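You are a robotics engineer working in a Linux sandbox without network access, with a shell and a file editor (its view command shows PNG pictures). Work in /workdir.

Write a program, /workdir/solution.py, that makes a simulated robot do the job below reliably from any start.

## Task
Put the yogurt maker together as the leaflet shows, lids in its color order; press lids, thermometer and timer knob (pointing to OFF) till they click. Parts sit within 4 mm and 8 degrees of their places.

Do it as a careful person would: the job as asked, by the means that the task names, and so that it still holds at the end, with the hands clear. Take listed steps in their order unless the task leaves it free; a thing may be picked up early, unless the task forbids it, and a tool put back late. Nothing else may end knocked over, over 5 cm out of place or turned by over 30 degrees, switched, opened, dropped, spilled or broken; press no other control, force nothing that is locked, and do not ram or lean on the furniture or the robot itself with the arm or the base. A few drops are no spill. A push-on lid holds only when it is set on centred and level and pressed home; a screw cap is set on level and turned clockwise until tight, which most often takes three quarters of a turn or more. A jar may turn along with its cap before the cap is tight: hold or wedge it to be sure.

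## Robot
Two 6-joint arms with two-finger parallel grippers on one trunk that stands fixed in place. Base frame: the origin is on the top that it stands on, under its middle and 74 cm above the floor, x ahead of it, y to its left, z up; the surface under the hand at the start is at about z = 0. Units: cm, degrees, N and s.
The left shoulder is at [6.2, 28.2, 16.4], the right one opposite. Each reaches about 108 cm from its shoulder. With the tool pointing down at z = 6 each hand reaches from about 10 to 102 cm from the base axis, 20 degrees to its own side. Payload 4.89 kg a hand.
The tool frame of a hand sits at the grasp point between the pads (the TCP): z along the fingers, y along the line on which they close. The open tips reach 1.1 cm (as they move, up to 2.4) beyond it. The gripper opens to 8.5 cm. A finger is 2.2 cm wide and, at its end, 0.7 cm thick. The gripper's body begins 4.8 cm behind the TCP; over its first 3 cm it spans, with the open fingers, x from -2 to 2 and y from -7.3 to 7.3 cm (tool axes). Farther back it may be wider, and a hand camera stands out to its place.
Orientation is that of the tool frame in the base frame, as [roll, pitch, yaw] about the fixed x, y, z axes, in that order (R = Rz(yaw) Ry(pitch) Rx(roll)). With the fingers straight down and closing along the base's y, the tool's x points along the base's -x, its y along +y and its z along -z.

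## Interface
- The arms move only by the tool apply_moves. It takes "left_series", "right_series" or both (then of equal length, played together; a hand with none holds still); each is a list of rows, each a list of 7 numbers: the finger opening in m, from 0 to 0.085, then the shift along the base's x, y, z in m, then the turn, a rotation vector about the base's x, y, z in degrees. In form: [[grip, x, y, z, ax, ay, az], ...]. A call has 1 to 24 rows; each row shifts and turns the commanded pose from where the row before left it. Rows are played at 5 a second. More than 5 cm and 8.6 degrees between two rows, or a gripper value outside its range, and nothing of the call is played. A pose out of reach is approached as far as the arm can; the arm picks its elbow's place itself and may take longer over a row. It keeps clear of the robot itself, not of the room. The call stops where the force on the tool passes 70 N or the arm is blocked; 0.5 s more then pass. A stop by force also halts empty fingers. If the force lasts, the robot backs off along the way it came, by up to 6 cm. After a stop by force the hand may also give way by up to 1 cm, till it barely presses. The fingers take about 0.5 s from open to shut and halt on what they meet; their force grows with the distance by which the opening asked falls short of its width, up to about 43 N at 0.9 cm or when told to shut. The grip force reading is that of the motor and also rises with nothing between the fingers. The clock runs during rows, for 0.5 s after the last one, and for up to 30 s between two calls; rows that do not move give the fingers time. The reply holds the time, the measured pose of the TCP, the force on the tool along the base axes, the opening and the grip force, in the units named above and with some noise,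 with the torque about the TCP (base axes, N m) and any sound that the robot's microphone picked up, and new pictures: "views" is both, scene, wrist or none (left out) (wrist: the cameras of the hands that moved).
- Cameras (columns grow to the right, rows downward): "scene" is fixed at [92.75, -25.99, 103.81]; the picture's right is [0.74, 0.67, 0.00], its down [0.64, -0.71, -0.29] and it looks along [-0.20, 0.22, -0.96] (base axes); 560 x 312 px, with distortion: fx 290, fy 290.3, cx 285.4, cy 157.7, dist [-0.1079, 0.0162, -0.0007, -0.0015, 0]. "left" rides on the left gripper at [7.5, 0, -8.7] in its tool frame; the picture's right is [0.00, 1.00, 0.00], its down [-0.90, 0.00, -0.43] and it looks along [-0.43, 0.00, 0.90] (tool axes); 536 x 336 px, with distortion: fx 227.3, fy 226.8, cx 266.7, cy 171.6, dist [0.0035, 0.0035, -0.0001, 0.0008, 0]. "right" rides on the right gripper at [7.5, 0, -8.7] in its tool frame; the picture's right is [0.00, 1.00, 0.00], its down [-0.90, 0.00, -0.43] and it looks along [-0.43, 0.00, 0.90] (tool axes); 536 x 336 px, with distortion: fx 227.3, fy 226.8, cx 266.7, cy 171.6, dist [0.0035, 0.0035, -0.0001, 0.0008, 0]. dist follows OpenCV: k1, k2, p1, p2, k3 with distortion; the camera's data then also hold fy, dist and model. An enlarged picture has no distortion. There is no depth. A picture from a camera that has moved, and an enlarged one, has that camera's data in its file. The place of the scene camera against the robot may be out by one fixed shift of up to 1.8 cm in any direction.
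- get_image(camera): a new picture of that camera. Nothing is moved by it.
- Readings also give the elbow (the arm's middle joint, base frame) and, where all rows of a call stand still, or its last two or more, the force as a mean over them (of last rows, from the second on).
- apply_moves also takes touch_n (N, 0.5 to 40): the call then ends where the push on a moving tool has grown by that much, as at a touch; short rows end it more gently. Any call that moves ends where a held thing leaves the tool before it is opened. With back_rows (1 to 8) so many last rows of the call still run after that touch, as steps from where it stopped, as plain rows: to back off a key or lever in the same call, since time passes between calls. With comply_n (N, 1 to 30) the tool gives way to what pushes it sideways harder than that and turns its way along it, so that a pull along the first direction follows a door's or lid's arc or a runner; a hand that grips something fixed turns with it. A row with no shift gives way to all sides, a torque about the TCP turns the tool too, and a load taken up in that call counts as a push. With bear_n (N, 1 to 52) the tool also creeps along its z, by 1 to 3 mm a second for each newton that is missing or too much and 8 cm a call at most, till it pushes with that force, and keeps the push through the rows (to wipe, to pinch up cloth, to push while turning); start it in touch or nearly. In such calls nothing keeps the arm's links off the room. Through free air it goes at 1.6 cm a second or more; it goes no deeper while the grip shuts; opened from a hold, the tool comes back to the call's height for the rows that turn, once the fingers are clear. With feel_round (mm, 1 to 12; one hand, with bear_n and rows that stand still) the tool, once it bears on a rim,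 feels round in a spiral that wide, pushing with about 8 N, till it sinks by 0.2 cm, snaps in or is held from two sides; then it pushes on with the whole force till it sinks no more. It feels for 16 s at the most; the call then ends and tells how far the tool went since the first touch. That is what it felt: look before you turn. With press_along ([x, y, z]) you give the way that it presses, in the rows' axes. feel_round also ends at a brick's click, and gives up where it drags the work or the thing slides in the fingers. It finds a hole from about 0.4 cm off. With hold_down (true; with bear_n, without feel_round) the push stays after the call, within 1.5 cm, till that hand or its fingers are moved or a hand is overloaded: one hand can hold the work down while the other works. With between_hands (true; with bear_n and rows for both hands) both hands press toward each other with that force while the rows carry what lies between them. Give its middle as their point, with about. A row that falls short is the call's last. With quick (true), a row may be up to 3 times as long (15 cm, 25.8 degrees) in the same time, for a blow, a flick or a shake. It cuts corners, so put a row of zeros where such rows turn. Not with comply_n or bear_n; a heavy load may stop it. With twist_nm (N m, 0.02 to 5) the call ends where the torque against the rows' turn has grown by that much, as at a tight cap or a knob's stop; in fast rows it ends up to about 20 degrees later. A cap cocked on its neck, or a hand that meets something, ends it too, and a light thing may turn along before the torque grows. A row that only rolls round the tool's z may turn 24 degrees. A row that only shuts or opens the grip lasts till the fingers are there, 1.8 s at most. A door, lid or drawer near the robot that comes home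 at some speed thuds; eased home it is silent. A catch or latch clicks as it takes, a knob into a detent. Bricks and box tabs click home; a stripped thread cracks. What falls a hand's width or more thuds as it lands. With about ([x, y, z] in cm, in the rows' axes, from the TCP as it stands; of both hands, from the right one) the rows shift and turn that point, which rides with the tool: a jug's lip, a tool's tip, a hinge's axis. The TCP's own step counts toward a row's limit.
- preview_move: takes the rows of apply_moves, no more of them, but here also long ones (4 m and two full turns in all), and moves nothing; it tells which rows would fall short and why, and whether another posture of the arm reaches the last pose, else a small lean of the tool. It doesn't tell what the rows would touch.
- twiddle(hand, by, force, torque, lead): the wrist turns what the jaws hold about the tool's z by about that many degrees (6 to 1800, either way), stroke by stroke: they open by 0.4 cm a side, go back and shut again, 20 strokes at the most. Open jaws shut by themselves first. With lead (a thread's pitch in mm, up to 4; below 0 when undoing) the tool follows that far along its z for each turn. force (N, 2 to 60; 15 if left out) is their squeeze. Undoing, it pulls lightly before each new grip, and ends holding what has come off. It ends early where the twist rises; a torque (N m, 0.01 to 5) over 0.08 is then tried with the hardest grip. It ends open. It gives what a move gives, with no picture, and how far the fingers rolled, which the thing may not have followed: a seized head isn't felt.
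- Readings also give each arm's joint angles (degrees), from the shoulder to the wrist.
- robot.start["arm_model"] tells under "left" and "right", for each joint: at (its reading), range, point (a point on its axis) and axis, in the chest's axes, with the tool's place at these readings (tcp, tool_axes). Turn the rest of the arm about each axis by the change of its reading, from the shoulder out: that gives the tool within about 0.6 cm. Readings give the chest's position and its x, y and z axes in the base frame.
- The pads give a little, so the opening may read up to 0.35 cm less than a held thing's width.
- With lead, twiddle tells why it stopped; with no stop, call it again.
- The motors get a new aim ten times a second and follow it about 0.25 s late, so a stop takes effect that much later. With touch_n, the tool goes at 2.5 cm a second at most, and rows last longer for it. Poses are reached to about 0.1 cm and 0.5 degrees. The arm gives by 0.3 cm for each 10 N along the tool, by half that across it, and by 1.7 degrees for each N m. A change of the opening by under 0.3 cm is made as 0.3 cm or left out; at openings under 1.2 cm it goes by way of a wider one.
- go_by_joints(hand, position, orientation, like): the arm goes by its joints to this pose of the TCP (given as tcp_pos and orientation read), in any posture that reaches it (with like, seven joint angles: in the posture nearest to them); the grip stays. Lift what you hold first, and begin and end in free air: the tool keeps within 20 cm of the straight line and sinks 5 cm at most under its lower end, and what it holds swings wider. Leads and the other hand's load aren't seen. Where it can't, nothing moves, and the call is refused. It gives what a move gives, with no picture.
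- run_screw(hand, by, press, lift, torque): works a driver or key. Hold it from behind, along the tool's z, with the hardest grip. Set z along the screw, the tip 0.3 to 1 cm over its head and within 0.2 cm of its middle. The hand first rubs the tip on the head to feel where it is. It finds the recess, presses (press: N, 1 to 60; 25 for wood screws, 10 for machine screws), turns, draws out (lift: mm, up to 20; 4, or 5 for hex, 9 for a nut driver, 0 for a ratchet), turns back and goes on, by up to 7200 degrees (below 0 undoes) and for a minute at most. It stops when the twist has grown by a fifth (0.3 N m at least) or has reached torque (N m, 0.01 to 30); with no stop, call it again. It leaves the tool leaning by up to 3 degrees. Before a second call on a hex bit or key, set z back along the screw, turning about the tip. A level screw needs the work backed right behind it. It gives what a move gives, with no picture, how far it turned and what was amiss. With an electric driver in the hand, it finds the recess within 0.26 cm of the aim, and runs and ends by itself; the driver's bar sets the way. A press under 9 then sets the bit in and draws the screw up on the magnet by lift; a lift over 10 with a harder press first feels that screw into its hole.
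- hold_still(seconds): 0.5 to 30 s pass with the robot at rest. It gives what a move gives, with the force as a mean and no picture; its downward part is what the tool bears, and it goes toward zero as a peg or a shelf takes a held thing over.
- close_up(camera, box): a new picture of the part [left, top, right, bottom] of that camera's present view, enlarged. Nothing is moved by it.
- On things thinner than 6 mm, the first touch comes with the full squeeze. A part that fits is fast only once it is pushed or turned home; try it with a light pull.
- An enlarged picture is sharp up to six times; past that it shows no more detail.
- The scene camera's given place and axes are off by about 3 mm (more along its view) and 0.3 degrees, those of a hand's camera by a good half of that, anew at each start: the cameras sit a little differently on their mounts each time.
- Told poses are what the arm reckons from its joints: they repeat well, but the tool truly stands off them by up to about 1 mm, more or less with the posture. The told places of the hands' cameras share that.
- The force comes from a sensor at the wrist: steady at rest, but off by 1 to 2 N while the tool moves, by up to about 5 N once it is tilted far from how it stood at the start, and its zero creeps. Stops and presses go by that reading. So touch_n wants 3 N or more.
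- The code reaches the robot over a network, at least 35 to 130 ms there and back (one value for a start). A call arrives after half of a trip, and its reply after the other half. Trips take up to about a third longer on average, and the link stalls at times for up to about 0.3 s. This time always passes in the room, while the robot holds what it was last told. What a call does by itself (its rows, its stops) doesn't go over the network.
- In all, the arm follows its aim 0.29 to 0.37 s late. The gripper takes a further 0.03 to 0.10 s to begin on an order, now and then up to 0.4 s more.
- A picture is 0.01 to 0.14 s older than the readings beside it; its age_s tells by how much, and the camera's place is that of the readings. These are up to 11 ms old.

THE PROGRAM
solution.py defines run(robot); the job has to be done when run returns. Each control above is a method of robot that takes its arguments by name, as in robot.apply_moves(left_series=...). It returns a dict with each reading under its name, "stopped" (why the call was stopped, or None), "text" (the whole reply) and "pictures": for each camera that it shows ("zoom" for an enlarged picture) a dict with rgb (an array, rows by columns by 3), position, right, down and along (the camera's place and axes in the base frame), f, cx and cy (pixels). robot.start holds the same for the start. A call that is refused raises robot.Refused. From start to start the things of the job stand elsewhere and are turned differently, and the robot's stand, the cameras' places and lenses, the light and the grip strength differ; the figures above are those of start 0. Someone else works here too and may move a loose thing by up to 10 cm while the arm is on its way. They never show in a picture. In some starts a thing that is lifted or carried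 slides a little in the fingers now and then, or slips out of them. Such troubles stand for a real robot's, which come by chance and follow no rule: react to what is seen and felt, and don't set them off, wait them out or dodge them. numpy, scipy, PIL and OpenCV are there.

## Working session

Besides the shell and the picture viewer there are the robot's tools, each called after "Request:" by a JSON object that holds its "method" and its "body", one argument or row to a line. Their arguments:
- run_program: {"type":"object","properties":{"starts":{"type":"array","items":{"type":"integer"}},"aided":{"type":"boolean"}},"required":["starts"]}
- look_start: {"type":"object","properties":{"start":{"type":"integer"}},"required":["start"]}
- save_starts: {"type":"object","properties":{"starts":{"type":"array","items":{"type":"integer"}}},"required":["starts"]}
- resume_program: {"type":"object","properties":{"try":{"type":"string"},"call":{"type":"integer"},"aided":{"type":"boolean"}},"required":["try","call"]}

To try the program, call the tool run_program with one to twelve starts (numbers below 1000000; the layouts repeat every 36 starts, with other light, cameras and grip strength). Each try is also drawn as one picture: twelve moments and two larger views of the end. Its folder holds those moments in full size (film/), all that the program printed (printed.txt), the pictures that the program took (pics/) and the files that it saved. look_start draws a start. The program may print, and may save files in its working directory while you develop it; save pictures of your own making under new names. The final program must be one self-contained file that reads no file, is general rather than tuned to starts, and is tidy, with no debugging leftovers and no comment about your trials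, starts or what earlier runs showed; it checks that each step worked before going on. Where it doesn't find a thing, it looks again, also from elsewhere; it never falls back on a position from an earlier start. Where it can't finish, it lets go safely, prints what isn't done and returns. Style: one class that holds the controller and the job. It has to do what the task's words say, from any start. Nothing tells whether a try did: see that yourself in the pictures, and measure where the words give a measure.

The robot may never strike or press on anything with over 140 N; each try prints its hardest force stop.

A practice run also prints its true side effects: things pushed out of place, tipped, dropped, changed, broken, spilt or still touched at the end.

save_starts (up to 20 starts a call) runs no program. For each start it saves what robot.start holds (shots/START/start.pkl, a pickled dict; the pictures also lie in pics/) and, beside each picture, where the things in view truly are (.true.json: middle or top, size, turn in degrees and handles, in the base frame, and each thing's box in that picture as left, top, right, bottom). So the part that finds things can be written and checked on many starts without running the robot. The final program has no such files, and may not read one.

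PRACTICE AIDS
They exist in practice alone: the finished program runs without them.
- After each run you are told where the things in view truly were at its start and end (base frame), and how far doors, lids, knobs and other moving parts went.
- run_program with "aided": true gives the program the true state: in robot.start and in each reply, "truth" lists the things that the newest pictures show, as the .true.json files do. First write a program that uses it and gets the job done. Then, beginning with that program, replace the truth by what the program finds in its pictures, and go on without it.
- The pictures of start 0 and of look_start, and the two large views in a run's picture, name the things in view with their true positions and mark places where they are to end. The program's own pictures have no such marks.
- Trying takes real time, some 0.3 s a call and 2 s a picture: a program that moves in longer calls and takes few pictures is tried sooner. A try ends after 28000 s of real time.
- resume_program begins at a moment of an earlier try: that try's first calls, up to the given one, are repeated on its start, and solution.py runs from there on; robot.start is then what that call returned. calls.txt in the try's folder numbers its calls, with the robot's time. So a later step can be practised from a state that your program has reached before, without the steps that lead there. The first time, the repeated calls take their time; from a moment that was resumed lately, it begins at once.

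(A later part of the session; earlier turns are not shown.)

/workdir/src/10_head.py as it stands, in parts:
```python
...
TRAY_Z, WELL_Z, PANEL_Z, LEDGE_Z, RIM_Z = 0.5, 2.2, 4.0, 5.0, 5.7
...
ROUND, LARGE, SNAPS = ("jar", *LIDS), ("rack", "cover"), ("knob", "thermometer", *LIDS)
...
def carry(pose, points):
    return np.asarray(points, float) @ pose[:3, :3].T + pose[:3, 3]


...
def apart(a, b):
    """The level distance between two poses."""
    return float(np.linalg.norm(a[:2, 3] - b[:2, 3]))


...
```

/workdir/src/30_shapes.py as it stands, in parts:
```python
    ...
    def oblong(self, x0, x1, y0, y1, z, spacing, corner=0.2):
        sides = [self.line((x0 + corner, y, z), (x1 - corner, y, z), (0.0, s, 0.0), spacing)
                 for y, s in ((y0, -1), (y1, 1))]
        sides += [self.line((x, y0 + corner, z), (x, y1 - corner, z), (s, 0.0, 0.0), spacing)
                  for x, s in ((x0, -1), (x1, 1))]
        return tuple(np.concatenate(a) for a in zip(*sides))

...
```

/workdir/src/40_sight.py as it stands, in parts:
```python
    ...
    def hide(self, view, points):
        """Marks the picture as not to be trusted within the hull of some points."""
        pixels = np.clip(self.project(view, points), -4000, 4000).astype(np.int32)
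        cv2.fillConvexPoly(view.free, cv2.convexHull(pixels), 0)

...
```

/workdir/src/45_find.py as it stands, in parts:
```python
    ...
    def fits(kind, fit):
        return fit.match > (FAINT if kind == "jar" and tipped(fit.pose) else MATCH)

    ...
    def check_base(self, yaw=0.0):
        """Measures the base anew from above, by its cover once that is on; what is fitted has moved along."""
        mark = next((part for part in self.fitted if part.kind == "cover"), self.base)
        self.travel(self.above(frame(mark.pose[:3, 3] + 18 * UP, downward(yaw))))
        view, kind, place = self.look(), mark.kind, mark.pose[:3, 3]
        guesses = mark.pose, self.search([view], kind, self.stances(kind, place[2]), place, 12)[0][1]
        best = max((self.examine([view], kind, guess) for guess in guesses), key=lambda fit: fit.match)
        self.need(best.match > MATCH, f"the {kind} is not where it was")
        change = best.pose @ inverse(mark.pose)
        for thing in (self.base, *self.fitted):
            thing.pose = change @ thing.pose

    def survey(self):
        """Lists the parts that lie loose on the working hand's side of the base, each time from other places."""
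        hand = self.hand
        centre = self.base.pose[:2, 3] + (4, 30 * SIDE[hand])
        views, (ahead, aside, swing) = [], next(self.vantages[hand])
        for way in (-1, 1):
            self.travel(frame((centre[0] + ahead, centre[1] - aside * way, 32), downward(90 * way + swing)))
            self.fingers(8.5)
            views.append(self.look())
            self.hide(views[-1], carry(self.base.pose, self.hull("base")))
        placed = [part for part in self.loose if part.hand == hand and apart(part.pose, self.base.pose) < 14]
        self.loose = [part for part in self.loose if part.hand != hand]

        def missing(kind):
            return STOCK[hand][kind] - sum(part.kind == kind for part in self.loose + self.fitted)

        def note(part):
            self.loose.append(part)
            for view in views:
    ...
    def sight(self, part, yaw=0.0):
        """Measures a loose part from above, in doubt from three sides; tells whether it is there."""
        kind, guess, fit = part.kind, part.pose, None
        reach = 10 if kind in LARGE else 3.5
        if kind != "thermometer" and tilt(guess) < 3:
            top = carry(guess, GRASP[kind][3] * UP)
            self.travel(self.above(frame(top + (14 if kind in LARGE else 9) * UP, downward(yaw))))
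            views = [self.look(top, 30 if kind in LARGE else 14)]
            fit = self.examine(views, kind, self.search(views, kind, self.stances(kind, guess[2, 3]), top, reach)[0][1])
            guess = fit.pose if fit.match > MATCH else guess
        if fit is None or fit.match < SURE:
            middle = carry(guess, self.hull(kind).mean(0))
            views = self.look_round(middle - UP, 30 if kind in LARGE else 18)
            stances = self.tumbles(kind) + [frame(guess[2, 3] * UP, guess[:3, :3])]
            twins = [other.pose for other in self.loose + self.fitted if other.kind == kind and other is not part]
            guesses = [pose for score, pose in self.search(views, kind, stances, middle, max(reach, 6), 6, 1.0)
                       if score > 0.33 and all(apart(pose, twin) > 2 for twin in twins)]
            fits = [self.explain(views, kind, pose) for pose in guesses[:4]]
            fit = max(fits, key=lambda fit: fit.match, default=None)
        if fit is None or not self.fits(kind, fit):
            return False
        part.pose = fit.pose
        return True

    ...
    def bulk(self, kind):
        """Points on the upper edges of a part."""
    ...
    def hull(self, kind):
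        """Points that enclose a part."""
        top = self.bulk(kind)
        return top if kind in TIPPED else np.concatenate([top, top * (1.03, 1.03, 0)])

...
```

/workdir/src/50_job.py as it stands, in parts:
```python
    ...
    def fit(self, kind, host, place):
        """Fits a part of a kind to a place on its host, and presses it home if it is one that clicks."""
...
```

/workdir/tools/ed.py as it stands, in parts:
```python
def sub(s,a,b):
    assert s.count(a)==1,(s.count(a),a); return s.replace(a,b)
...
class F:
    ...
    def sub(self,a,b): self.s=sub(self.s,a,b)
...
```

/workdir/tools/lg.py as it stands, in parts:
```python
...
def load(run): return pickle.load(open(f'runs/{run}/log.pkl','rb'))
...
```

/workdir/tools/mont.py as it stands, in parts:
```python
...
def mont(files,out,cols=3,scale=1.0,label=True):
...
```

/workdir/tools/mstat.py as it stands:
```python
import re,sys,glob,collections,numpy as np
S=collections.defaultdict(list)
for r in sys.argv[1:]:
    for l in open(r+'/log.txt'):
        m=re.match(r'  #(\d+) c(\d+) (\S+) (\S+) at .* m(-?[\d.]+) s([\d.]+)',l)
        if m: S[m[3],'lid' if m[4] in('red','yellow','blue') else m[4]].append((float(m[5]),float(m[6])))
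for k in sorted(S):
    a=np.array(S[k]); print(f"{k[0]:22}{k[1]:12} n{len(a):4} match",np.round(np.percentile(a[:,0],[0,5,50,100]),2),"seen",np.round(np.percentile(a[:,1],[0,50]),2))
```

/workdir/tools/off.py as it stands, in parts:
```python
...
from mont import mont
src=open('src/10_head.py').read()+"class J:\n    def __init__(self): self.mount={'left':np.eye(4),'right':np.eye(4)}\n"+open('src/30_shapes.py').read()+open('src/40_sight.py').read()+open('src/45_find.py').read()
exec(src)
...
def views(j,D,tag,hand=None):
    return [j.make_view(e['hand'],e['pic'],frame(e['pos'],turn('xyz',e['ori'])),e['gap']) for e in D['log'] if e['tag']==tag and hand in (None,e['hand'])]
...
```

```bash
cd /workdir && ls runs/034_start99/pics | sed -n '1,3p;$p'; sed -n '/Trying again: the yellow/,/DONE yellow/p' runs/034_start99/log.txt | grep -v "search-s.* thermo" | cut -c1-120 | head -50; cat tools/mont.py | head -20
```

```text
000_left.json
000_left.png
000_right.json
614_zoom.png
Trying again: the yellow lid is not where it was
  #103 c367 search-survey cover at [54.35 26.98  0.5 ] yaw 90.0 tilt 0.0 m0.96 s0.00 
  #103 c367 search-survey yellow lid at [67.22 33.98  0.5 ] yaw 0.0 tilt 0.0 m0.76 s0.00 
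  #103 c367 search-survey blue lid at [67.22 18.11  0.5 ] yaw 0.0 tilt 0.0 m0.96 s0.00 
  #103 c367 search-survey blue lid at [75.1  25.98  0.5 ] yaw 0.0 tilt 0.0 m0.96 s0.00 
  #103 c367 search-survey holder at [77.47 40.61  0.5 ] yaw 0.0 tilt 0.0 m0.52 s0.00 
  #106 c374 sight thermometer at [73.87  5.23  5.96] yaw 0.0 tilt 0.0 m0.48 s1.00 
  #106 c374 sight dial at [74.17  5.51  5.96] yaw 106.8 tilt 0.0 m0.23 s1.00 
  #106 c374 sight dial at [73.9   5.4   5.96] yaw 69.5 tilt 0.0 m0.24 s1.00 
  #106 c374 sight thermometer at [73.76  5.65  6.1 ] yaw 69.5 tilt 0.0 m0.51 s1.00 
  #106 c374 sight dial at [74.25  5.45  5.68] yaw 110.2 tilt 0.0 m0.27 s1.00 
  #106 c374 sight dial at [74.22  5.48  5.74] yaw 65.7 tilt 0.0 m0.27 s1.00 
  #106 c374 sight thermometer at [74.35  3.62  1.  ] yaw 144.0 tilt 145.0 m0.42 s1.00 
  #106 c374 sight thermometer at [74.33  3.7   0.97] yaw 142.4 tilt 152.2 m0.41 s1.00 
  #106 c374 sight thermometer at [73.77  3.46  1.  ] yaw 89.4 tilt 145.0 m0.44 s1.00 
  #106 c374 sight thermometer at [72.83  4.45  0.93] yaw 93.3 tilt 143.9 m0.45 s1.00 
  #106 c374 sight thermometer at [73.68  6.41  1.  ] yaw -81.3 tilt 145.0 m0.48 s1.00 
  #106 c374 sight thermometer at [73.71  5.87  1.61] yaw -81.1 tilt 142.5 m0.48 s1.00 
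  #107 c376 search-sight yellow lid at [67.22 33.98  0.5 ] yaw 0.0 tilt 0.0 m0.99 s0.00 
  #107 c376 sight yellow lid at [67.25 34.    0.5 ] yaw 0.0 tilt 0.0 m0.99 s1.00 
TAKE yellow lid c376 t=644.9 yaw 0 lean 0 room 3.00
  #108 c379 take yellow lid at [67.23 33.97  0.5 ] yaw 0.0 tilt 0.0 m1.00 s1.00 
  #109 c382 take yellow lid at [67.22 34.    0.5 ] yaw 0.0 tilt 0.0 m1.00 s0.71 
  gap 5.28 held [0.02 0.   2.22]
  #110 c385 check_load yellow lid at [63.01 -1.15 13.11] yaw -0.0 tilt 0.0 m0.93 s0.71 
  load [-0.05 -0.02  0.  ] [ 0.  0. -0.] gap 5.28
  #111 c386 find_seat jar at [59.4  -1.24  2.24] yaw 87.5 tilt 0.0 m0.87 s1.00 
  #112 c389 check_load yellow lid at [59.39 -1.2   9.85] yaw -0.0 tilt 0.0 m0.89 s0.71 
  load [0.04 0.02 0.  ] [ 0.  0. -0.] gap 5.28
  c390 sink left 0.09 F [0.2, 0.3, 0.4] T [-0.05, 0.01, 0.0]
  #113 c393 put yellow lid at [59.42 -1.17  8.23] yaw 87.5 tilt 0.0 m0.99 s1.00 
  c396 feel in press left 0.75 F [0.3, -0.2, 0.6]
  HEARD 681.1 ['heard: snap']
  c402 press peak 17.7 dz -0.23 snapped True
DONE yellow lid c402 t=683.4 in base [0.05 3.81 8.  ]
import sys, cv2, numpy as np
def mont(files,out,cols=3,scale=1.0,label=True):
    ims=[]
    for f in files:
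        im=cv2.imread(f) if isinstance(f,str) else f
        im=cv2.resize(im,None,fx=scale,fy=scale,interpolation=cv2.INTER_CUBIC) if scale!=1 else im.copy()
        if label and isinstance(f,str):
            t='/'.join(f.split('/')[-3:]).replace('/pics','')
            cv2.putText(im,t,(3,12),0,0.4,(0,0,0),3);cv2.putText(im,t,(3,12),0,0.4,(0,255,255),1)
        ims.append(im)
    h=max(i.shape[0] for i in ims);w=max(i.shape[1] for i in ims)
    rows=(len(ims)+cols-1)//cols
    M=np.zeros((rows*h,cols*w,3),np.uint8)
    for k,i in enumerate(ims):
        M[(k//cols)*h:(k//cols)*h+i.shape[0],(k%cols)*w:(k%cols)*w+i.shape[1]]=i
    cv2.imwrite(out,M)
if __name__=='__main__':
    mont(sys.argv[4:],sys.argv[1],int(sys.argv[2]),float(sys.argv[3]))
```

```bash
cd /workdir && cat > tools/views.py <<'E'
import sys,pickle,cv2,numpy as np
sys.path.insert(0,'tools'); from mont import mont
L=pickle.load(open(sys.argv[1]+'/log.pkl','rb')); ims=[]
for i in map(int,sys.argv[2:]):
    e=next(e for e in L if e['index']==i); ims+=[np.ascontiguousarray(np.asarray(v['picture']['rgb'])[...,::-1]) for v in e['views']]
mont(ims,'v/a.png',3,0.9)
E
python3 tools/views.py runs/034_start99 103 106
```

```text
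(no output)
```

View /workdir/v/a.png

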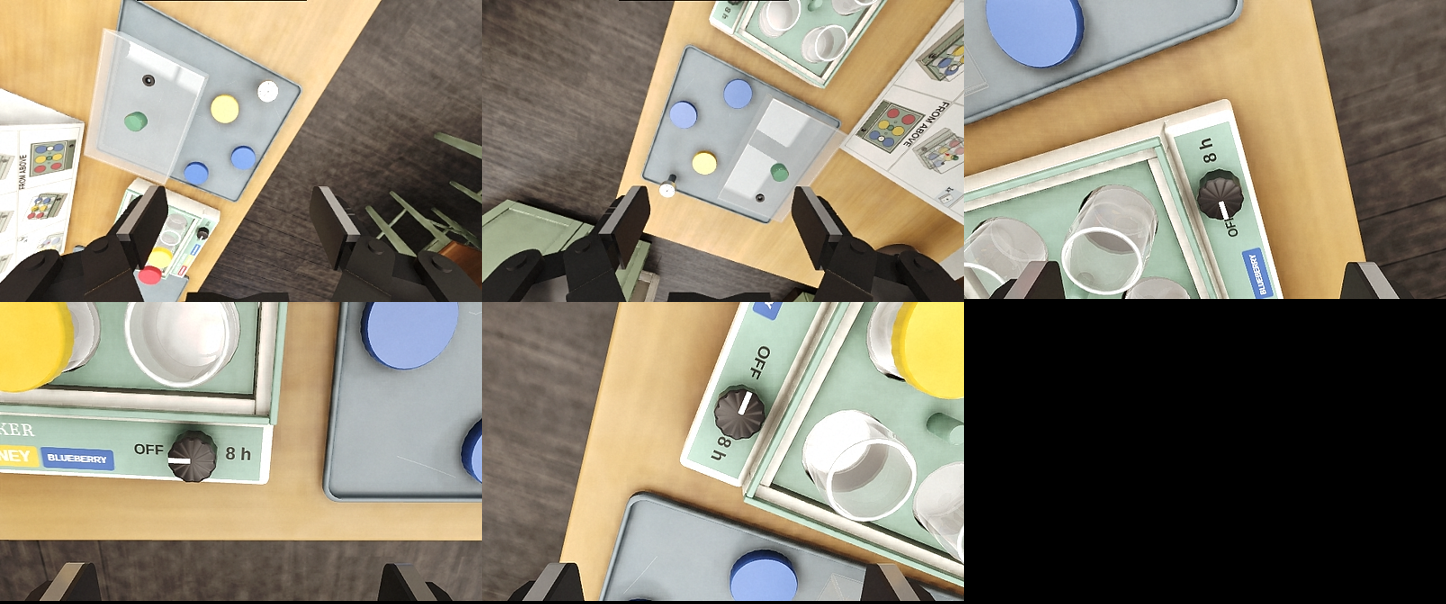

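```bash
cd /workdir && grep "yellow" runs/034_start99/log.txt | cut -c1-110 | head -24; python3 tools/views.py runs/034_start99 72 98
```

```text
  #72 c235 search-survey yellow lid at [74.47 17.98  0.5 ] yaw 0.0 tilt 0.0 m0.62 s0.00 
  #72 c235 search-survey yellow lid at [67.1  33.86  0.5 ] yaw 0.0 tilt 0.0 m0.60 s0.00 
  #72 c235 search-survey yellow lid at [67.1  33.86  0.5 ] yaw 0.0 tilt 0.0 m0.60 s0.00 
  #72 c235 search-survey yellow lid at [74.35 25.98  0.5 ] yaw 0.0 tilt 0.0 m0.26 s0.00 
  #72 c235 search-survey yellow lid at [74.6  33.98  0.5 ] yaw 0.0 tilt 0.0 m0.26 s0.00 
  #72 c235 search-survey yellow lid at [74.72 17.73  0.5 ] yaw 0.0 tilt 0.0 m0.26 s0.00 
  #72 c235 search-survey yellow lid at [66.85 25.86  0.5 ] yaw 0.0 tilt 0.0 m0.26 s0.00 
  #72 c235 search-survey yellow lid at [66.85 18.11  0.5 ] yaw 0.0 tilt 0.0 m0.25 s0.00 
  #72 c235 search-survey yellow lid at [48.85 10.48  0.5 ] yaw 0.0 tilt 0.0 m0.22 s0.00 
  #72 c235 search-survey yellow lid at [79.35 12.36  0.5 ] yaw 0.0 tilt 0.0 m0.17 s0.00 
  #72 c235 survey yellow lid at [67.21 34.04  0.5 ] yaw 0.0 tilt 0.0 m0.74 s1.00 
  #72 c235 survey yellow lid at [67.15 34.12  0.6 ] yaw 0.0 tilt 4.0 m0.75 s1.00 
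  #72 c235 survey yellow lid at [74.35 25.98  0.5 ] yaw 0.0 tilt 0.0 m0.00 s0.13 
  #72 c235 survey yellow lid at [74.45 25.98  0.63] yaw 0.1 tilt 4.3 m0.00 s0.09 
  #72 c235 survey yellow lid at [74.66 33.97  0.5 ] yaw 0.0 tilt 0.0 m0.00 s0.00 
  #72 c235 survey yellow lid at [74.6  34.06  0.5 ] yaw -0.0 tilt 3.4 m0.00 s0.07 
  #72 c235 survey yellow lid at [75.17 18.03  0.5 ] yaw 0.0 tilt 0.0 m1.00 s0.16 
  #72 c235 survey yellow lid at [74.99 18.04  0.88] yaw 0.0 tilt 4.3 m1.00 s0.16 
  #72 c235 survey yellow lid at [67.04 25.97  0.5 ] yaw 0.0 tilt 0.0 m0.00 s0.00 
  #72 c235 survey yellow lid at [67.21 26.04  0.6 ] yaw 0.0 tilt 4.0 m0.00 s0.00 
  #72 c235 survey yellow lid at [66.85 18.11  0.5 ] yaw 0.0 tilt 0.0 m0.00 s0.03 
  #72 c235 survey yellow lid at [66.38 17.4   0.53] yaw -0.2 tilt 6.6 m0.01 s0.36 
  #72 c235 survey yellow lid at [49.28 10.35  0.5 ] yaw 0.0 tilt 0.0 m0.14 s0.65 
  #72 c235 survey yellow lid at [49.1  11.68  1.44] yaw -0.3 tilt 20.4 m0.15 s0.71 
```

View /workdir/v/a.png

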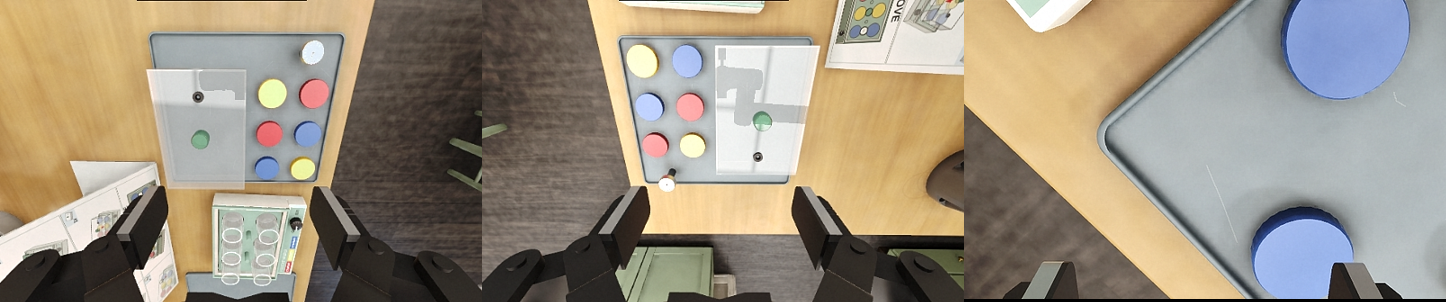

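```bash
cd /workdir && cat > /tmp/e2.py <<'E'
exec(open('tools/ed.py').read())
with F('src/45_find.py') as f:
    f.sub('''            self.hide(views[-1], carry(self.base.pose, self.hull("base")))
''','''            for thing in (self.base, *self.fitted):
                self.hide(views[-1], carry(thing.pose, self.hull(thing.kind)))
''')
    f.sub('''        reach = 10 if kind in LARGE else 3.5
''','''        reach = 10 if kind in LARGE else 3.5
        twins = [other.pose for other in self.loose + self.fitted if other.kind == kind and other is not part]

        def unclaimed(pose):
            return all(apart(pose, twin) > 2 for twin in twins)

''')
    f.sub('''            twins = [other.pose for other in self.loose + self.fitted if other.kind == kind and other is not part]
            guesses''','''            guesses''')
    f.sub('if score > 0.33 and all(apart(pose, twin) > 2 for twin in twins)]','if score > 0.33 and unclaimed(pose)]')
    f.sub('if fit is None or not self.fits(kind, fit):','if fit is None or not self.fits(kind, fit) or not unclaimed(fit.pose):')
    f.sub('''        top = self.bulk(kind)
''','''        top = self.oblong(-12, 12, -12.8, 8.5, RIM_Z, 0.5)[0] if kind == "base" else self.bulk(kind)
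''')
E
python3 /tmp/e2.py && ./build.sh && python3 tools/mstat.py runs/034_start{88,91,92,93,94,95,97,98,99} 2>&1 | tail -30 | cut -c1-160; grep -h "sight thermometer" runs/034_start{91,93,98}/log.txt | grep -v search | awk '{for(i=1;i<=NF;i++) if($i ~ /^m[01]/) print $i}' | sort | tail -22 | tr '\n' ' '
```

```text
1301 solution.py
put                   jar          n  54 match [0.7  0.75 0.79 0.87] seen [1. 1.]
put                   knob         n   9 match [0.94 0.94 0.96 0.98] seen [1. 1.]
put                   rack         n   9 match [0.76 0.77 0.82 0.85] seen [0.71 0.78]
put                   thermometer  n   9 match [0.51 0.51 0.73 0.81] seen [1. 1.]
search-calibrate      base         n  18 match [0.67 0.68 0.8  0.89] seen [0. 0.]
search-check_base     base         n  18 match [0.64 0.66 0.72 0.79] seen [0. 0.]
search-find_base      base         n   9 match [0.4  0.5  0.79 0.84] seen [0. 0.]
search-sight          cover        n   9 match [0.95 0.95 0.98 0.98] seen [0. 0.]
search-sight          jar          n  76 match [0.23 0.24 0.98 0.98] seen [0. 0.]
search-sight          knob         n  21 match [0.13 0.21 0.78 0.87] seen [0. 0.]
search-sight          rack         n   9 match [0.89 0.89 0.89 0.9 ] seen [0. 0.]
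search-sight          thermometer  n 174 match [0.48 0.52 0.6  0.92] seen [0. 0.]
search-survey         cover        n  11 match [0.94 0.94 0.95 0.97] seen [0. 0.]
search-survey         holder       n  12 match [0.38 0.44 0.54 0.89] seen [0. 0.]
search-survey         jar          n  72 match [0.72 0.77 0.91 0.97] seen [0. 0.]
search-survey         knob         n   9 match [0.76 0.76 0.81 0.82] seen [0. 0.]
search-survey         rack         n   9 match [0.96 0.96 0.97 0.97] seen [0. 0.]
search-survey         thermometer  n  96 match [0.24 0.26 0.38 0.74] seen [0. 0.]
sight                 cover        n   9 match [0.85 0.86 0.89 0.97] seen [1. 1.]
sight                 dial         n 188 match [0.13 0.16 0.83 0.96] seen [1. 1.]
sight                 jar          n  64 match [0.73 0.78 0.86 0.95] seen [1. 1.]
sight                 knob         n  17 match [0.37 0.39 0.93 1.  ] seen [1. 1.]
sight                 rack         n   9 match [0.92 0.93 0.95 0.96] seen [0.86 0.87]
sight                 thermometer  n 232 match [0.12 0.21 0.37 0.83] seen [1. 1.]
take                  cover        n  18 match [0.88 0.88 0.94 1.  ] seen [0.72 0.86]
take                  dial         n  36 match [0.9  0.93 1.   1.  ] seen [0.98 1.  ]
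take                  jar          n 113 match [0.08 0.72 0.87 0.97] seen [0.77 1.  ]
take                  knob         n  18 match [0.72 0.75 0.84 0.96] seen [0.64 0.86]
take                  rack         n  18 match [0.7  0.72 0.8  0.88] seen [0.38 0.52]
take                  thermometer  n  30 match [0.45 0.51 0.7  0.92] seen [0.08 0.72]
m0.70 m0.70 m0.70 m0.71 m0.72 m0.72 m0.72 m0.74 m0.75 m0.75 m0.76 m0.76 m0.76 m0.76 m0.76 m0.77 m0.78 m0.78 m0.79 m0.79 m0.79 m0.83 
```

Request:
{"method": "run_program", "body": {
  "starts": [100,101,102,103,104,105,106,107,108,109]
}}

```text
start 100: the program ran to its end; ended at 836 s after 534 calls; force stops 0; side effects: none; picture: runs/035_start100/film.png
truly, at the start (base frame, cm): yogurt maker base middle [57.0, 4.2, 2.9], turned 2.0 degrees; jar rack middle [44.3, -23.5, 2.8], turned 90.0 degrees; yogurt jar middle [64.7, -31.3, 3.9], turned 90.0 degrees; yogurt jar middle [56.8, -31.3, 3.9], turned 90.0 degrees; yogurt jar middle [64.7, -23.4, 3.9], turned 90.0 degrees; yogurt jar middle [56.8, -23.4, 3.9], turned 90.0 degrees; yogurt jar middle [64.7, -15.5, 3.9], turned 90.0 degrees; yogurt jar middle [56.8, -15.5, 3.9], turned 90.0 degrees; clear cover middle [44.3, 32.0, 4.4], turned 90.0 degrees; red jar lid middle [57.2, 31.0, 1.1], turned 90.0 degrees; red jar lid middle [65.0, 39.0, 1.1], turned 90.0 degrees; yellow jar lid middle [65.0, 23.0, 1.1], turned 90.0 degrees; yellow jar lid middle [57.2, 39.0, 1.1], turned 90.0 degrees; blue jar lid middle [65.0, 31.0, 1.1], turned 90.0 degrees; blue jar lid middle [57.2, 23.0, 1.1], turned 90.0 degrees; dial thermometer middle [62.3, 45.8, 3.4], turned 90.0 degrees
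truly, at the end (base frame, cm): yogurt maker base middle [57.0, 4.2, 2.9], turned 2.0 degrees; jar rack middle [57.0, 6.3, 4.5], turned 2.0 degrees; yogurt jar middle [64.3, 2.6, 5.6], turned 45.0 degrees; yogurt jar middle [64.1, 10.4, 5.6], turned 140.0 degrees; yogurt jar middle [57.1, 2.4, 5.6], turned 131.0 degrees; yogurt jar middle [56.9, 10.2, 5.6], turned 51.0 degrees; yogurt jar middle [49.6, 9.9, 5.6], turned 85.0 degrees; yogurt jar middle [49.9, 2.2, 5.6], turned 145.0 degrees; clear cover middle [57.0, 6.3, 8.9], turned 2.0 degrees; red jar lid middle [49.6, 9.9, 8.7], turned 90.0 degrees; red jar lid middle [49.9, 2.2, 8.7], turned 131.0 degrees; yellow jar lid middle [57.1, 2.4, 8.7], turned 125.0 degrees; yellow jar lid middle [56.9, 10.2, 8.7], turned 89.0 degrees; blue jar lid middle [64.3, 2.6, 8.7], turned 60.0 degrees; blue jar lid middle [64.1, 10.4, 8.7], turned 90.0 degrees; dial thermometer middle [64.2, 6.5, 9.7], turned 1.0 degrees
SLID knob c39 [-0.14 -0.17  0.  ] [-0.   -0.    0.13] gap 2.68
SLID rack c78 [ 0.06 -0.14  0.  ] [-0.    0.   -0.07] gap 2.68
Trying again: the jar is not where it was

start 101: the program ran to its end; ended at 837 s after 530 calls; force stops 0; side effects: none; picture: runs/035_start101/film.png
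truly, at the start (base frame, cm): yogurt maker base middle [65.5, -2.2, 2.9], turned 1.0 degrees; jar rack middle [55.0, -30.0, 2.8], turned 90.0 degrees; yogurt jar middle [75.3, -37.9, 3.9], turned 90.0 degrees; yogurt jar middle [67.4, -37.9, 3.9], turned 90.0 degrees; yogurt jar middle [75.4, -30.0, 3.9], turned 90.0 degrees; yogurt jar middle [67.5, -30.0, 3.9], turned 90.0 degrees; yogurt jar middle [75.4, -22.1, 3.9], turned 90.0 degrees; yogurt jar middle [65.9, -21.0, 3.9], turned 85.0 degrees; clear cover middle [54.3, 27.0, 4.4], turned 90.0 degrees; red jar lid middle [67.2, 26.0, 1.1], turned 90.0 degrees; red jar lid middle [75.0, 34.0, 1.1], turned 90.0 degrees; yellow jar lid middle [75.0, 18.0, 1.1], turned 90.0 degrees; yellow jar lid middle [67.2, 34.0, 1.1], turned 90.0 degrees; blue jar lid middle [75.0, 26.0, 1.1], turned 90.0 degrees; blue jar lid middle [67.2, 18.0, 1.1], turned 90.0 degrees; dial thermometer middle [72.3, 40.8, 3.4], turned 90.0 degrees
truly, at the end (base frame, cm): yogurt maker base middle [65.5, -2.2, 2.9], turned 1.0 degrees; jar rack middle [65.5, -0.1, 4.5], turned 0.0 degrees; yogurt jar middle [72.7, -4.0, 5.6], turned 40.0 degrees; yogurt jar middle [72.8, 3.8, 5.6], turned 140.0 degrees; yogurt jar middle [65.5, -4.0, 5.6], turned 48.0 degrees; yogurt jar middle [65.4, 3.7, 5.6], turned 130.0 degrees; yogurt jar middle [58.5, -4.1, 5.6], turned -180.0 degrees; yogurt jar middle [58.4, 3.7, 5.6], turned 55.0 degrees; clear cover middle [65.5, -0.2, 8.9], turned 0.0 degrees; red jar lid middle [58.4, 3.7, 8.7], turned 115.0 degrees; red jar lid middle [58.5, -4.1, 8.7], turned 125.0 degrees; yellow jar lid middle [65.5, -4.0, 8.7], turned 125.0 degrees; yellow jar lid middle [65.4, 3.7, 8.7], turned 90.0 degrees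; blue jar lid middle [72.8, 3.8, 8.7], turned 90.0 degrees; blue jar lid middle [72.7, -4.0, 8.7], turned 90.0 degrees; dial thermometer middle [72.7, -0.1, 9.8], turned 0.0 degrees
SLID knob c39 [-0.04 -0.1   0.17] [-0.    0.    1.54] gap 2.69
SLID rack c76 [ 0.21 -0.02  0.  ] [ 0.   -0.   -0.14] gap 2.69
SLID cover c468 [-0.04 -0.02  0.26] [ 0.   -0.    0.21] gap 3.0

start 102: the program ran to its end; ended at 628 s after 331 calls; force stops 0; side effects: none; picture: runs/035_start102/film.png
truly, at the start (base frame, cm): yogurt maker base middle [52.8, 5.0, 2.9], turned 89.0 degrees; jar rack middle [44.1, -22.6, 2.8], turned 89.0 degrees; yogurt jar middle [64.4, -30.6, 3.9], turned 89.0 degrees; yogurt jar middle [56.5, -30.5, 3.9], turned 89.0 degrees; yogurt jar middle [64.5, -22.7, 3.9], turned 89.0 degrees; yogurt jar middle [56.6, -22.6, 3.9], turned 89.0 degrees; yogurt jar middle [64.6, -14.8, 3.9], turned 89.0 degrees; yogurt jar middle [56.7, -14.7, 3.9], turned 89.0 degrees; clear cover middle [44.1, 33.4, 4.4], turned 93.0 degrees; red jar lid middle [57.0, 32.9, 1.1], turned 93.0 degrees; red jar lid middle [64.4, 41.3, 1.1], turned 93.0 degrees; yellow jar lid middle [65.1, 25.3, 1.1], turned 93.0 degrees; yellow jar lid middle [56.6, 40.9, 1.1], turned 93.0 degrees; blue jar lid middle [64.8, 33.3, 1.1], turned 93.0 degrees; blue jar lid middle [57.3, 24.9, 1.1], turned 93.0 degrees; dial thermometer middle [58.1, 46.9, 2.2], turned -96.0 degrees
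truly, at the end (base frame, cm): yogurt maker base middle [52.8, 5.0, 2.9], turned 89.0 degrees; jar rack middle [50.7, 5.0, 4.5], turned 89.0 degrees; yogurt jar middle [67.3, -38.5, 3.2], turned 20.0 degrees; yogurt jar middle [46.9, 12.3, 5.6], turned 44.0 degrees; yogurt jar middle [54.5, 5.0, 5.6], turned 49.0 degrees; yogurt jar middle [46.8, 5.0, 5.6], turned 130.0 degrees; yogurt jar middle [54.4, -2.3, 5.6], turned 5.0 degrees; yogurt jar middle [46.8, -2.1, 5.6], turned 88.0 degrees; clear cover middle [44.1, 33.4, 4.4], turned 93.0 degrees; red jar lid middle [57.0, 32.9, 1.1], turned 93.0 degrees; red jar lid middle [64.4, 41.3, 1.1], turned 93.0 degrees; yellow jar lid middle [65.1, 25.3, 1.1], turned 93.0 degrees; yellow jar lid middle [56.6, 40.9, 1.1], turned 93.0 degrees; blue jar lid middle [64.8, 33.3, 1.1], turned 93.0 degrees; blue jar lid middle [57.3, 24.9, 1.1], turned 93.0 degrees; dial thermometer middle [58.1, 46.9, 2.2], turned -96.0 degrees
STOP c220 347.1 stopped in row 5 (right hand): the held thing left the tool; the commanded pose is now the measured one
Trying again: the jar slipped out of the fingers
NOT SIGHTED jar c236
NOT SIGHTED jar c243
NOT SIGHTED jar c250
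Trying again: no jar is in sight
NOT SIGHTED jar c267
Trying again: no jar is in sight
Trying again: no jar is in sight
NOT SIGHTED jar c293
NOT SIGHTED jar c300
NOT SIGHTED jar c307
Trying again: no jar is in sight
Trying again: no jar is in sight
Trying again: no jar is in sight
Not finished: gave up on the jar. Not fitted: jar, cover, red lid, red lid, yellow lid, yellow lid, blue lid, blue lid, thermometer.

start 103: the program ran to its end; ended at 859 s after 525 calls; force stops 0; side effects: none; picture: runs/035_start103/film.png
truly, at the start (base frame, cm): yogurt maker base middle [65.8, 4.2, 2.9], turned 89.0 degrees; jar rack middle [54.4, -26.4, 2.8], turned 92.0 degrees; yogurt jar middle [75.0, -33.7, 3.9], turned 92.0 degrees; yogurt jar middle [67.1, -33.9, 3.9], turned 92.0 degrees; yogurt jar middle [74.7, -25.8, 3.9], turned 92.0 degrees; yogurt jar middle [66.8, -26.0, 3.9], turned 92.0 degrees; yogurt jar middle [74.5, -17.9, 3.9], turned 92.0 degrees; yogurt jar middle [66.6, -18.1, 3.9], turned 92.0 degrees; clear cover middle [54.3, 32.0, 4.4], turned 90.0 degrees; red jar lid middle [67.2, 31.0, 1.1], turned 90.0 degrees; red jar lid middle [74.6, 40.1, 1.1], turned -177.0 degrees; yellow jar lid middle [75.0, 23.0, 1.1], turned 90.0 degrees; yellow jar lid middle [67.2, 39.0, 1.1], turned 90.0 degrees; blue jar lid middle [75.0, 31.0, 1.1], turned 90.0 degrees; blue jar lid middle [67.2, 23.0, 1.1], turned 90.0 degrees; dial thermometer middle [72.3, 45.8, 3.4], turned 90.0 degrees
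truly, at the end (base frame, cm): yogurt maker base middle [65.9, 4.2, 2.9], turned 89.0 degrees; jar rack middle [63.7, 4.3, 4.5], turned -91.0 degrees; yogurt jar middle [67.7, 11.5, 5.6], turned 87.0 degrees; yogurt jar middle [60.0, 11.4, 5.6], turned 47.0 degrees; yogurt jar middle [67.8, 4.2, 5.6], turned 132.0 degrees; yogurt jar middle [60.0, 4.4, 5.6], turned 132.0 degrees; yogurt jar middle [67.5, -2.9, 5.6], turned 92.0 degrees; yogurt jar middle [59.8, -2.8, 5.6], turned 172.0 degrees; clear cover middle [63.7, 4.1, 8.9], turned 89.0 degrees; red jar lid middle [59.8, -2.8, 8.7], turned 90.0 degrees; red jar lid middle [67.5, -2.9, 8.7], turned 113.0 degrees; yellow jar lid middle [67.8, 4.2, 8.7], turned 145.0 degrees; yellow jar lid middle [60.0, 4.4, 8.7], turned 90.0 degrees; blue jar lid middle [67.7, 11.5, 8.7], turned 90.0 degrees; blue jar lid middle [60.0, 11.4, 8.7], turned 130.0 degrees; dial thermometer middle [63.9, 11.3, 9.8], turned 89.0 degrees
SLID knob c45 [-0.02  0.03  0.24] [ 0.   -0.    0.49] gap 2.69
SLID rack c80 [ 0.13 -0.14  0.07] [-0.    0.   -0.14] gap 2.69

start 104: the program ran to its end; ended at 888 s after 569 calls; force stops 0; side effects: none; picture: runs/035_start104/film.png
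truly, at the start (base frame, cm): yogurt maker base middle [66.0, -0.6, 2.9], turned 89.0 degrees; jar rack middle [54.1, -30.5, 2.8], turned 80.0 degrees; yogurt jar middle [74.4, -37.4, 3.9], turned 87.0 degrees; yogurt jar middle [66.5, -37.0, 3.9], turned 87.0 degrees; yogurt jar middle [74.8, -29.6, 3.9], turned 87.0 degrees; yogurt jar middle [66.9, -29.1, 3.9], turned 87.0 degrees; yogurt jar middle [75.1, -20.1, 3.9], turned 170.0 degrees; yogurt jar middle [67.3, -21.2, 3.9], turned 87.0 degrees; clear cover middle [54.3, 27.0, 4.4], turned 90.0 degrees; red jar lid middle [67.2, 26.0, 1.1], turned 90.0 degrees; red jar lid middle [75.0, 34.0, 1.1], turned 90.0 degrees; yellow jar lid middle [75.0, 18.0, 1.1], turned 90.0 degrees; yellow jar lid middle [67.2, 34.0, 1.1], turned 90.0 degrees; blue jar lid middle [75.0, 26.0, 1.1], turned 90.0 degrees; blue jar lid middle [67.2, 18.0, 1.1], turned 90.0 degrees; dial thermometer middle [72.3, 40.8, 3.4], turned 90.0 degrees
truly, at the end (base frame, cm): yogurt maker base middle [66.0, -0.6, 2.9], turned 89.0 degrees; jar rack middle [63.8, -0.5, 4.5], turned 89.0 degrees; yogurt jar middle [67.7, 6.6, 5.6], turned 127.0 degrees; yogurt jar middle [60.0, 6.7, 5.6], turned 47.0 degrees; yogurt jar middle [67.8, -0.6, 5.6], turned 47.0 degrees; yogurt jar middle [60.0, -0.6, 5.6], turned 47.0 degrees; yogurt jar middle [67.6, -7.7, 5.6], turned 130.0 degrees; yogurt jar middle [59.8, -7.7, 5.6], turned 87.0 degrees; clear cover middle [63.9, -0.5, 8.9], turned 89.0 degrees; red jar lid middle [59.8, -7.7, 8.7], turned 90.0 degrees; red jar lid middle [67.6, -7.7, 8.7], turned 125.0 degrees; yellow jar lid middle [60.0, -0.6, 8.7], turned 145.0 degrees; yellow jar lid middle [67.8, -0.6, 8.7], turned 90.0 degrees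; blue jar lid middle [60.0, 6.7, 8.7], turned 90.0 degrees; blue jar lid middle [67.7, 6.6, 8.7], turned 131.0 degrees; dial thermometer middle [63.9, 6.7, 9.8], turned 89.0 degrees
SPIRAL c53 ["right joints allow a turn about the tool's z of: [160.0, -180.0]", 'the right tool went since the first touch: [-0.1, -0.09, 0.02]', 'stopped in row 3 (right hand): it sank and bears again, or is held from two sides; the commanded pose is now the measured one']
STOP c53 107.7 stopped in row 3 (right hand): it sank and bears again, or is held from two sides; the commanded pose is now the measured one
Trying again: the thermometer is not under the finger tips

start 105: the program ran to its end; ended at 868 s after 527 calls; force stops 0; side effects: none; picture: runs/035_start105/film.png
truly, at the start (base frame, cm): yogurt maker base middle [61.9, -2.3, 2.9], turned -7.0 degrees; jar rack middle [49.3, -28.5, 2.8], turned 90.0 degrees; yogurt jar middle [69.7, -36.3, 3.9], turned 90.0 degrees; yogurt jar middle [61.8, -36.3, 3.9], turned 90.0 degrees; yogurt jar middle [69.7, -28.4, 3.9], turned 90.0 degrees; yogurt jar middle [61.8, -28.4, 3.9], turned 90.0 degrees; yogurt jar middle [69.7, -20.5, 3.9], turned 90.0 degrees; yogurt jar middle [61.8, -20.5, 3.9], turned 90.0 degrees; clear cover middle [49.3, 27.0, 4.4], turned 90.0 degrees; red jar lid middle [62.2, 26.0, 1.1], turned 90.0 degrees; red jar lid middle [70.0, 34.0, 1.1], turned 90.0 degrees; yellow jar lid middle [70.0, 18.0, 1.1], turned 90.0 degrees; yellow jar lid middle [62.2, 34.0, 1.1], turned 90.0 degrees; blue jar lid middle [70.0, 26.0, 1.1], turned 90.0 degrees; blue jar lid middle [62.2, 18.0, 1.1], turned 90.0 degrees; dial thermometer middle [67.3, 40.8, 3.4], turned 90.0 degrees
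truly, at the end (base frame, cm): yogurt maker base middle [61.9, -2.4, 2.9], turned -7.0 degrees; jar rack middle [62.3, -0.2, 4.5], turned -7.0 degrees; yogurt jar middle [68.9, -5.0, 5.6], turned 35.0 degrees; yogurt jar middle [69.7, 2.7, 5.6], turned 130.0 degrees; yogurt jar middle [61.8, -4.2, 5.6], turned 126.0 degrees; yogurt jar middle [62.8, 3.5, 5.6], turned 126.0 degrees; yogurt jar middle [54.6, -3.3, 5.6], turned 175.0 degrees; yogurt jar middle [55.7, 4.4, 5.6], turned -6.0 degrees; clear cover middle [62.3, -0.2, 8.9], turned -7.0 degrees; red jar lid middle [54.6, -3.3, 8.7], turned 90.0 degrees; red jar lid middle [55.7, 4.4, 8.7], turned 140.0 degrees; yellow jar lid middle [61.8, -4.2, 8.7], turned 125.0 degrees; yellow jar lid middle [62.8, 3.5, 8.7], turned 90.0 degrees; blue jar lid middle [68.9, -5.0, 8.7], turned 65.0 degrees; blue jar lid middle [69.7, 2.7, 8.7], turned 90.0 degrees; dial thermometer middle [69.5, -1.1, 9.8], turned -7.0 degrees
SLID knob c48 [-0.01  0.16  0.  ] [0.  0.  0.6] gap 2.72
SPIRAL c60 ["right joints allow a turn about the tool's z of: [80.0, -270.0]", 'the right tool went since the first touch: [0.03, 0.15, -0.72]', 'stopped in row 3 (right hand): it sank and bears again, or is held from two sides; the commanded pose is now the measured one']
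STOP c60 122.3 stopped in row 3 (right hand): it sank and bears again, or is held from two sides; the commanded pose is now the measured one

start 106: the program ran to its end; ended at 843 s after 517 calls; force stops 0; side effects: none; picture: runs/035_start106/film.png
truly, at the start (base frame, cm): yogurt maker base middle [55.7, 9.4, 2.9], turned 85.0 degrees; jar rack middle [44.8, -19.8, 2.8], turned 89.0 degrees; yogurt jar middle [65.1, -27.8, 3.9], turned 89.0 degrees; yogurt jar middle [57.2, -27.7, 3.9], turned 89.0 degrees; yogurt jar middle [65.2, -19.9, 3.9], turned 89.0 degrees; yogurt jar middle [57.3, -19.8, 3.9], turned 89.0 degrees; yogurt jar middle [65.3, -12.0, 3.9], turned 89.0 degrees; yogurt jar middle [57.4, -11.9, 3.9], turned 89.0 degrees; clear cover middle [44.3, 37.0, 4.4], turned 90.0 degrees; red jar lid middle [57.2, 36.0, 1.1], turned 90.0 degrees; red jar lid middle [65.0, 44.0, 1.1], turned 90.0 degrees; yellow jar lid middle [65.0, 28.0, 1.1], turned 90.0 degrees; yellow jar lid middle [57.2, 44.0, 1.1], turned 90.0 degrees; blue jar lid middle [65.0, 36.0, 1.1], turned 90.0 degrees; blue jar lid middle [57.2, 28.0, 1.1], turned 90.0 degrees; dial thermometer middle [62.3, 50.8, 3.4], turned 90.0 degrees
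truly, at the end (base frame, cm): yogurt maker base middle [55.7, 9.4, 2.9], turned 85.0 degrees; jar rack middle [53.6, 9.6, 4.5], turned 84.0 degrees; yogurt jar middle [58.2, 16.5, 5.6], turned 124.0 degrees; yogurt jar middle [50.5, 17.1, 5.6], turned 39.0 degrees; yogurt jar middle [57.6, 9.2, 5.6], turned 125.0 degrees; yogurt jar middle [49.8, 10.0, 5.6], turned 125.0 degrees; yogurt jar middle [56.7, 2.1, 5.6], turned 4.0 degrees; yogurt jar middle [49.0, 2.8, 5.6], turned 165.0 degrees; clear cover middle [53.7, 9.6, 8.9], turned 84.0 degrees; red jar lid middle [49.0, 2.8, 8.7], turned 90.0 degrees; red jar lid middle [56.7, 2.1, 8.7], turned 125.0 degrees; yellow jar lid middle [57.6, 9.2, 8.7], turned 40.0 degrees; yellow jar lid middle [49.8, 10.0, 8.7], turned 90.0 degrees; blue jar lid middle [58.2, 16.5, 8.7], turned 115.0 degrees; blue jar lid middle [50.5, 17.1, 8.7], turned 130.0 degrees; dial thermometer middle [54.4, 16.7, 9.7], turned 84.0 degrees
SLID jar c103 [ 0.1  -0.12 -0.06] [ 0. -0.  0.] gap 4.72

start 107: the program ran to its end; ended at 938 s after 568 calls; force stops 0; side effects: none; picture: runs/035_start107/film.png
truly, at the start (base frame, cm): yogurt maker base middle [62.1, -1.1, 2.9], turned -6.0 degrees; jar rack middle [54.9, -28.5, 2.8], turned 83.0 degrees; yogurt jar middle [74.2, -38.6, 3.9], turned 83.0 degrees; yogurt jar middle [66.4, -37.6, 3.9], turned 83.0 degrees; yogurt jar middle [75.1, -30.7, 3.9], turned 83.0 degrees; yogurt jar middle [67.3, -29.8, 3.9], turned 83.0 degrees; yogurt jar middle [76.0, -22.9, 3.9], turned 83.0 degrees; yogurt jar middle [68.2, -22.0, 3.9], turned 83.0 degrees; clear cover middle [54.6, 26.8, 4.4], turned 92.0 degrees; red jar lid middle [67.6, 26.2, 1.1], turned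 92.0 degrees; red jar lid middle [75.1, 34.5, 1.1], turned 92.0 degrees; yellow jar lid middle [75.7, 18.5, 1.1], turned 92.0 degrees; yellow jar lid middle [67.3, 34.2, 1.1], turned 92.0 degrees; blue jar lid middle [75.4, 26.5, 1.1], turned 92.0 degrees; blue jar lid middle [67.9, 18.2, 1.1], turned 92.0 degrees; dial thermometer middle [75.9, 46.3, 3.0], turned 165.0 degrees
truly, at the end (base frame, cm): yogurt maker base middle [62.2, -1.1, 2.9], turned -6.0 degrees; jar rack middle [62.4, 1.1, 4.5], turned -6.0 degrees; yogurt jar middle [69.2, -3.5, 5.6], turned 28.0 degrees; yogurt jar middle [70.1, 4.2, 5.6], turned 128.0 degrees; yogurt jar middle [62.0, -2.8, 5.6], turned 40.0 degrees; yogurt jar middle [63.0, 4.9, 5.6], turned 43.0 degrees; yogurt jar middle [55.0, -2.1, 5.6], turned 61.0 degrees; yogurt jar middle [55.7, 5.7, 5.6], turned -9.0 degrees; clear cover middle [62.5, 0.9, 8.9], turned -6.0 degrees; red jar lid middle [55.7, 5.7, 8.7], turned 92.0 degrees; red jar lid middle [55.0, -2.1, 8.7], turned 122.0 degrees; yellow jar lid middle [63.0, 4.9, 8.7], turned 122.0 degrees; yellow jar lid middle [62.0, -2.8, 8.7], turned 92.0 degrees; blue jar lid middle [69.2, -3.5, 8.7], turned 92.0 degrees; blue jar lid middle [70.1, 4.2, 8.7], turned 92.0 degrees; dial thermometer middle [69.7, 0.1, 9.7], turned -8.0 degrees
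SLID knob c40 [-0.23  0.24  0.24] [ 0.   -0.    2.03] gap 2.72
Trying again: the jar is not where it was
SLID jar c179 [-0.06  0.06  0.6 ] [ 0. -0.  0.] gap 4.64

start 108: the program ran to its end; ended at 898 s after 552 calls; force stops 0; side effects: none; picture: runs/035_start108/film.png
truly, at the start (base frame, cm): yogurt maker base middle [62.0, -0.7, 2.9], turned 91.0 degrees; jar rack middle [53.8, -31.2, 2.8], turned 94.0 degrees; yogurt jar middle [74.8, -37.5, 3.9], turned 94.0 degrees; yogurt jar middle [66.9, -38.1, 3.9], turned 94.0 degrees; yogurt jar middle [74.2, -29.6, 3.9], turned 94.0 degrees; yogurt jar middle [66.3, -30.2, 3.9], turned 94.0 degrees; yogurt jar middle [73.6, -21.7, 3.9], turned 94.0 degrees; yogurt jar middle [65.7, -22.3, 3.9], turned 94.0 degrees; clear cover middle [54.1, 28.4, 4.4], turned 87.0 degrees; red jar lid middle [66.9, 26.7, 1.1], turned 87.0 degrees; red jar lid middle [75.2, 34.2, 1.1], turned 87.0 degrees; yellow jar lid middle [74.2, 18.2, 1.1], turned 87.0 degrees; yellow jar lid middle [67.4, 34.6, 1.1], turned 87.0 degrees; blue jar lid middle [74.7, 26.2, 1.1], turned 87.0 degrees; blue jar lid middle [66.5, 18.7, 1.1], turned 87.0 degrees; dial thermometer middle [77.7, 39.6, 2.2], turned -92.0 degrees
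truly, at the end (base frame, cm): yogurt maker base middle [62.0, -0.7, 2.9], turned 91.0 degrees; jar rack middle [59.9, -0.6, 4.5], turned 91.0 degrees; yogurt jar middle [63.8, 6.5, 5.6], turned 134.0 degrees; yogurt jar middle [55.8, 6.5, 5.6], turned 54.0 degrees; yogurt jar middle [63.7, -0.6, 5.6], turned 130.0 degrees; yogurt jar middle [56.1, -0.7, 5.6], turned 130.0 degrees; yogurt jar middle [63.8, -7.8, 5.6], turned 94.0 degrees; yogurt jar middle [56.1, -8.0, 5.6], turned 174.0 degrees; clear cover middle [59.8, -0.7, 8.9], turned 91.0 degrees; red jar lid middle [56.1, -8.0, 8.7], turned 87.0 degrees; red jar lid middle [63.8, -7.8, 8.7], turned 132.0 degrees; yellow jar lid middle [56.1, -0.7, 8.7], turned 51.0 degrees; yellow jar lid middle [63.7, -0.6, 8.7], turned 87.0 degrees; blue jar lid middle [63.8, 6.5, 8.7], turned 87.0 degrees; blue jar lid middle [55.8, 6.5, 8.7], turned 86.0 degrees; dial thermometer middle [59.8, 6.5, 9.7], turned 89.0 degrees
SLID knob c45 [-0.16 -0.09  0.  ] [-0.    0.    2.29] gap 2.69

start 109: the program ran to its end; ended at 968 s after 584 calls; force stops 0; side effects: none; picture: runs/035_start109/film.png
truly, at the start (base frame, cm): yogurt maker base middle [51.8, -10.5, 2.9], turned 89.0 degrees; jar rack middle [43.2, -37.6, 2.8], turned 89.0 degrees; yogurt jar middle [63.4, -45.7, 3.9], turned 89.0 degrees; yogurt jar middle [55.5, -45.6, 3.9], turned 89.0 degrees; yogurt jar middle [63.6, -37.8, 3.9], turned 89.0 degrees; yogurt jar middle [55.7, -37.7, 3.9], turned 89.0 degrees; yogurt jar middle [63.7, -29.9, 3.9], turned 89.0 degrees; yogurt jar middle [55.8, -29.8, 3.9], turned 89.0 degrees; clear cover middle [44.9, 18.6, 4.4], turned 90.0 degrees; red jar lid middle [57.8, 17.6,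 1.1], turned 90.0 degrees; red jar lid middle [65.6, 25.6, 1.1], turned 90.0 degrees; yellow jar lid middle [66.3, 10.8, 1.1], turned -6.0 degrees; yellow jar lid middle [57.8, 25.6, 1.1], turned 90.0 degrees; blue jar lid middle [65.6, 17.6, 1.1], turned 90.0 degrees; blue jar lid middle [57.8, 9.6, 1.1], turned 90.0 degrees; dial thermometer middle [58.2, 31.8, 2.2], turned -139.0 degrees
truly, at the end (base frame, cm): yogurt maker base middle [51.8, -10.5, 2.9], turned 89.0 degrees; jar rack middle [49.7, -10.4, 4.5], turned 89.0 degrees; yogurt jar middle [53.8, -3.4, 5.6], turned 129.0 degrees; yogurt jar middle [46.0, -3.2, 5.6], turned 44.0 degrees; yogurt jar middle [53.6, -10.6, 5.6], turned 129.0 degrees; yogurt jar middle [45.9, -10.4, 5.6], turned 45.0 degrees; yogurt jar middle [53.5, -17.8, 5.6], turned 90.0 degrees; yogurt jar middle [45.7, -17.5, 5.6], turned 169.0 degrees; clear cover middle [49.7, -10.5, 8.9], turned 89.0 degrees; red jar lid middle [53.5, -17.8, 8.7], turned 90.0 degrees; red jar lid middle [45.7, -17.5, 8.7], turned 60.0 degrees; yellow jar lid middle [53.6, -10.6, 8.7], turned -71.0 degrees; yellow jar lid middle [45.9, -10.4, 8.7], turned 70.0 degrees; blue jar lid middle [53.8, -3.4, 8.7], turned 151.0 degrees; blue jar lid middle [46.0, -3.2, 8.7], turned 90.0 degrees; dial thermometer middle [49.9, -3.3, 9.7], turned 89.0 degrees
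SLID knob c43 [-0.22 -0.07  0.18] [ 0.   -0.   -0.72] gap 2.74
SLID jar c152 [-0.08 -0.07  0.15] [-0.  0. -0.] gap 4.64
SLID yellow lid c348 [-0.09  0.    0.23] [0. 0. 0.] gap 5.29
SLID yellow lid c384 [-0.14  0.07  0.15] [-0. -0. -0.] gap 5.29
```

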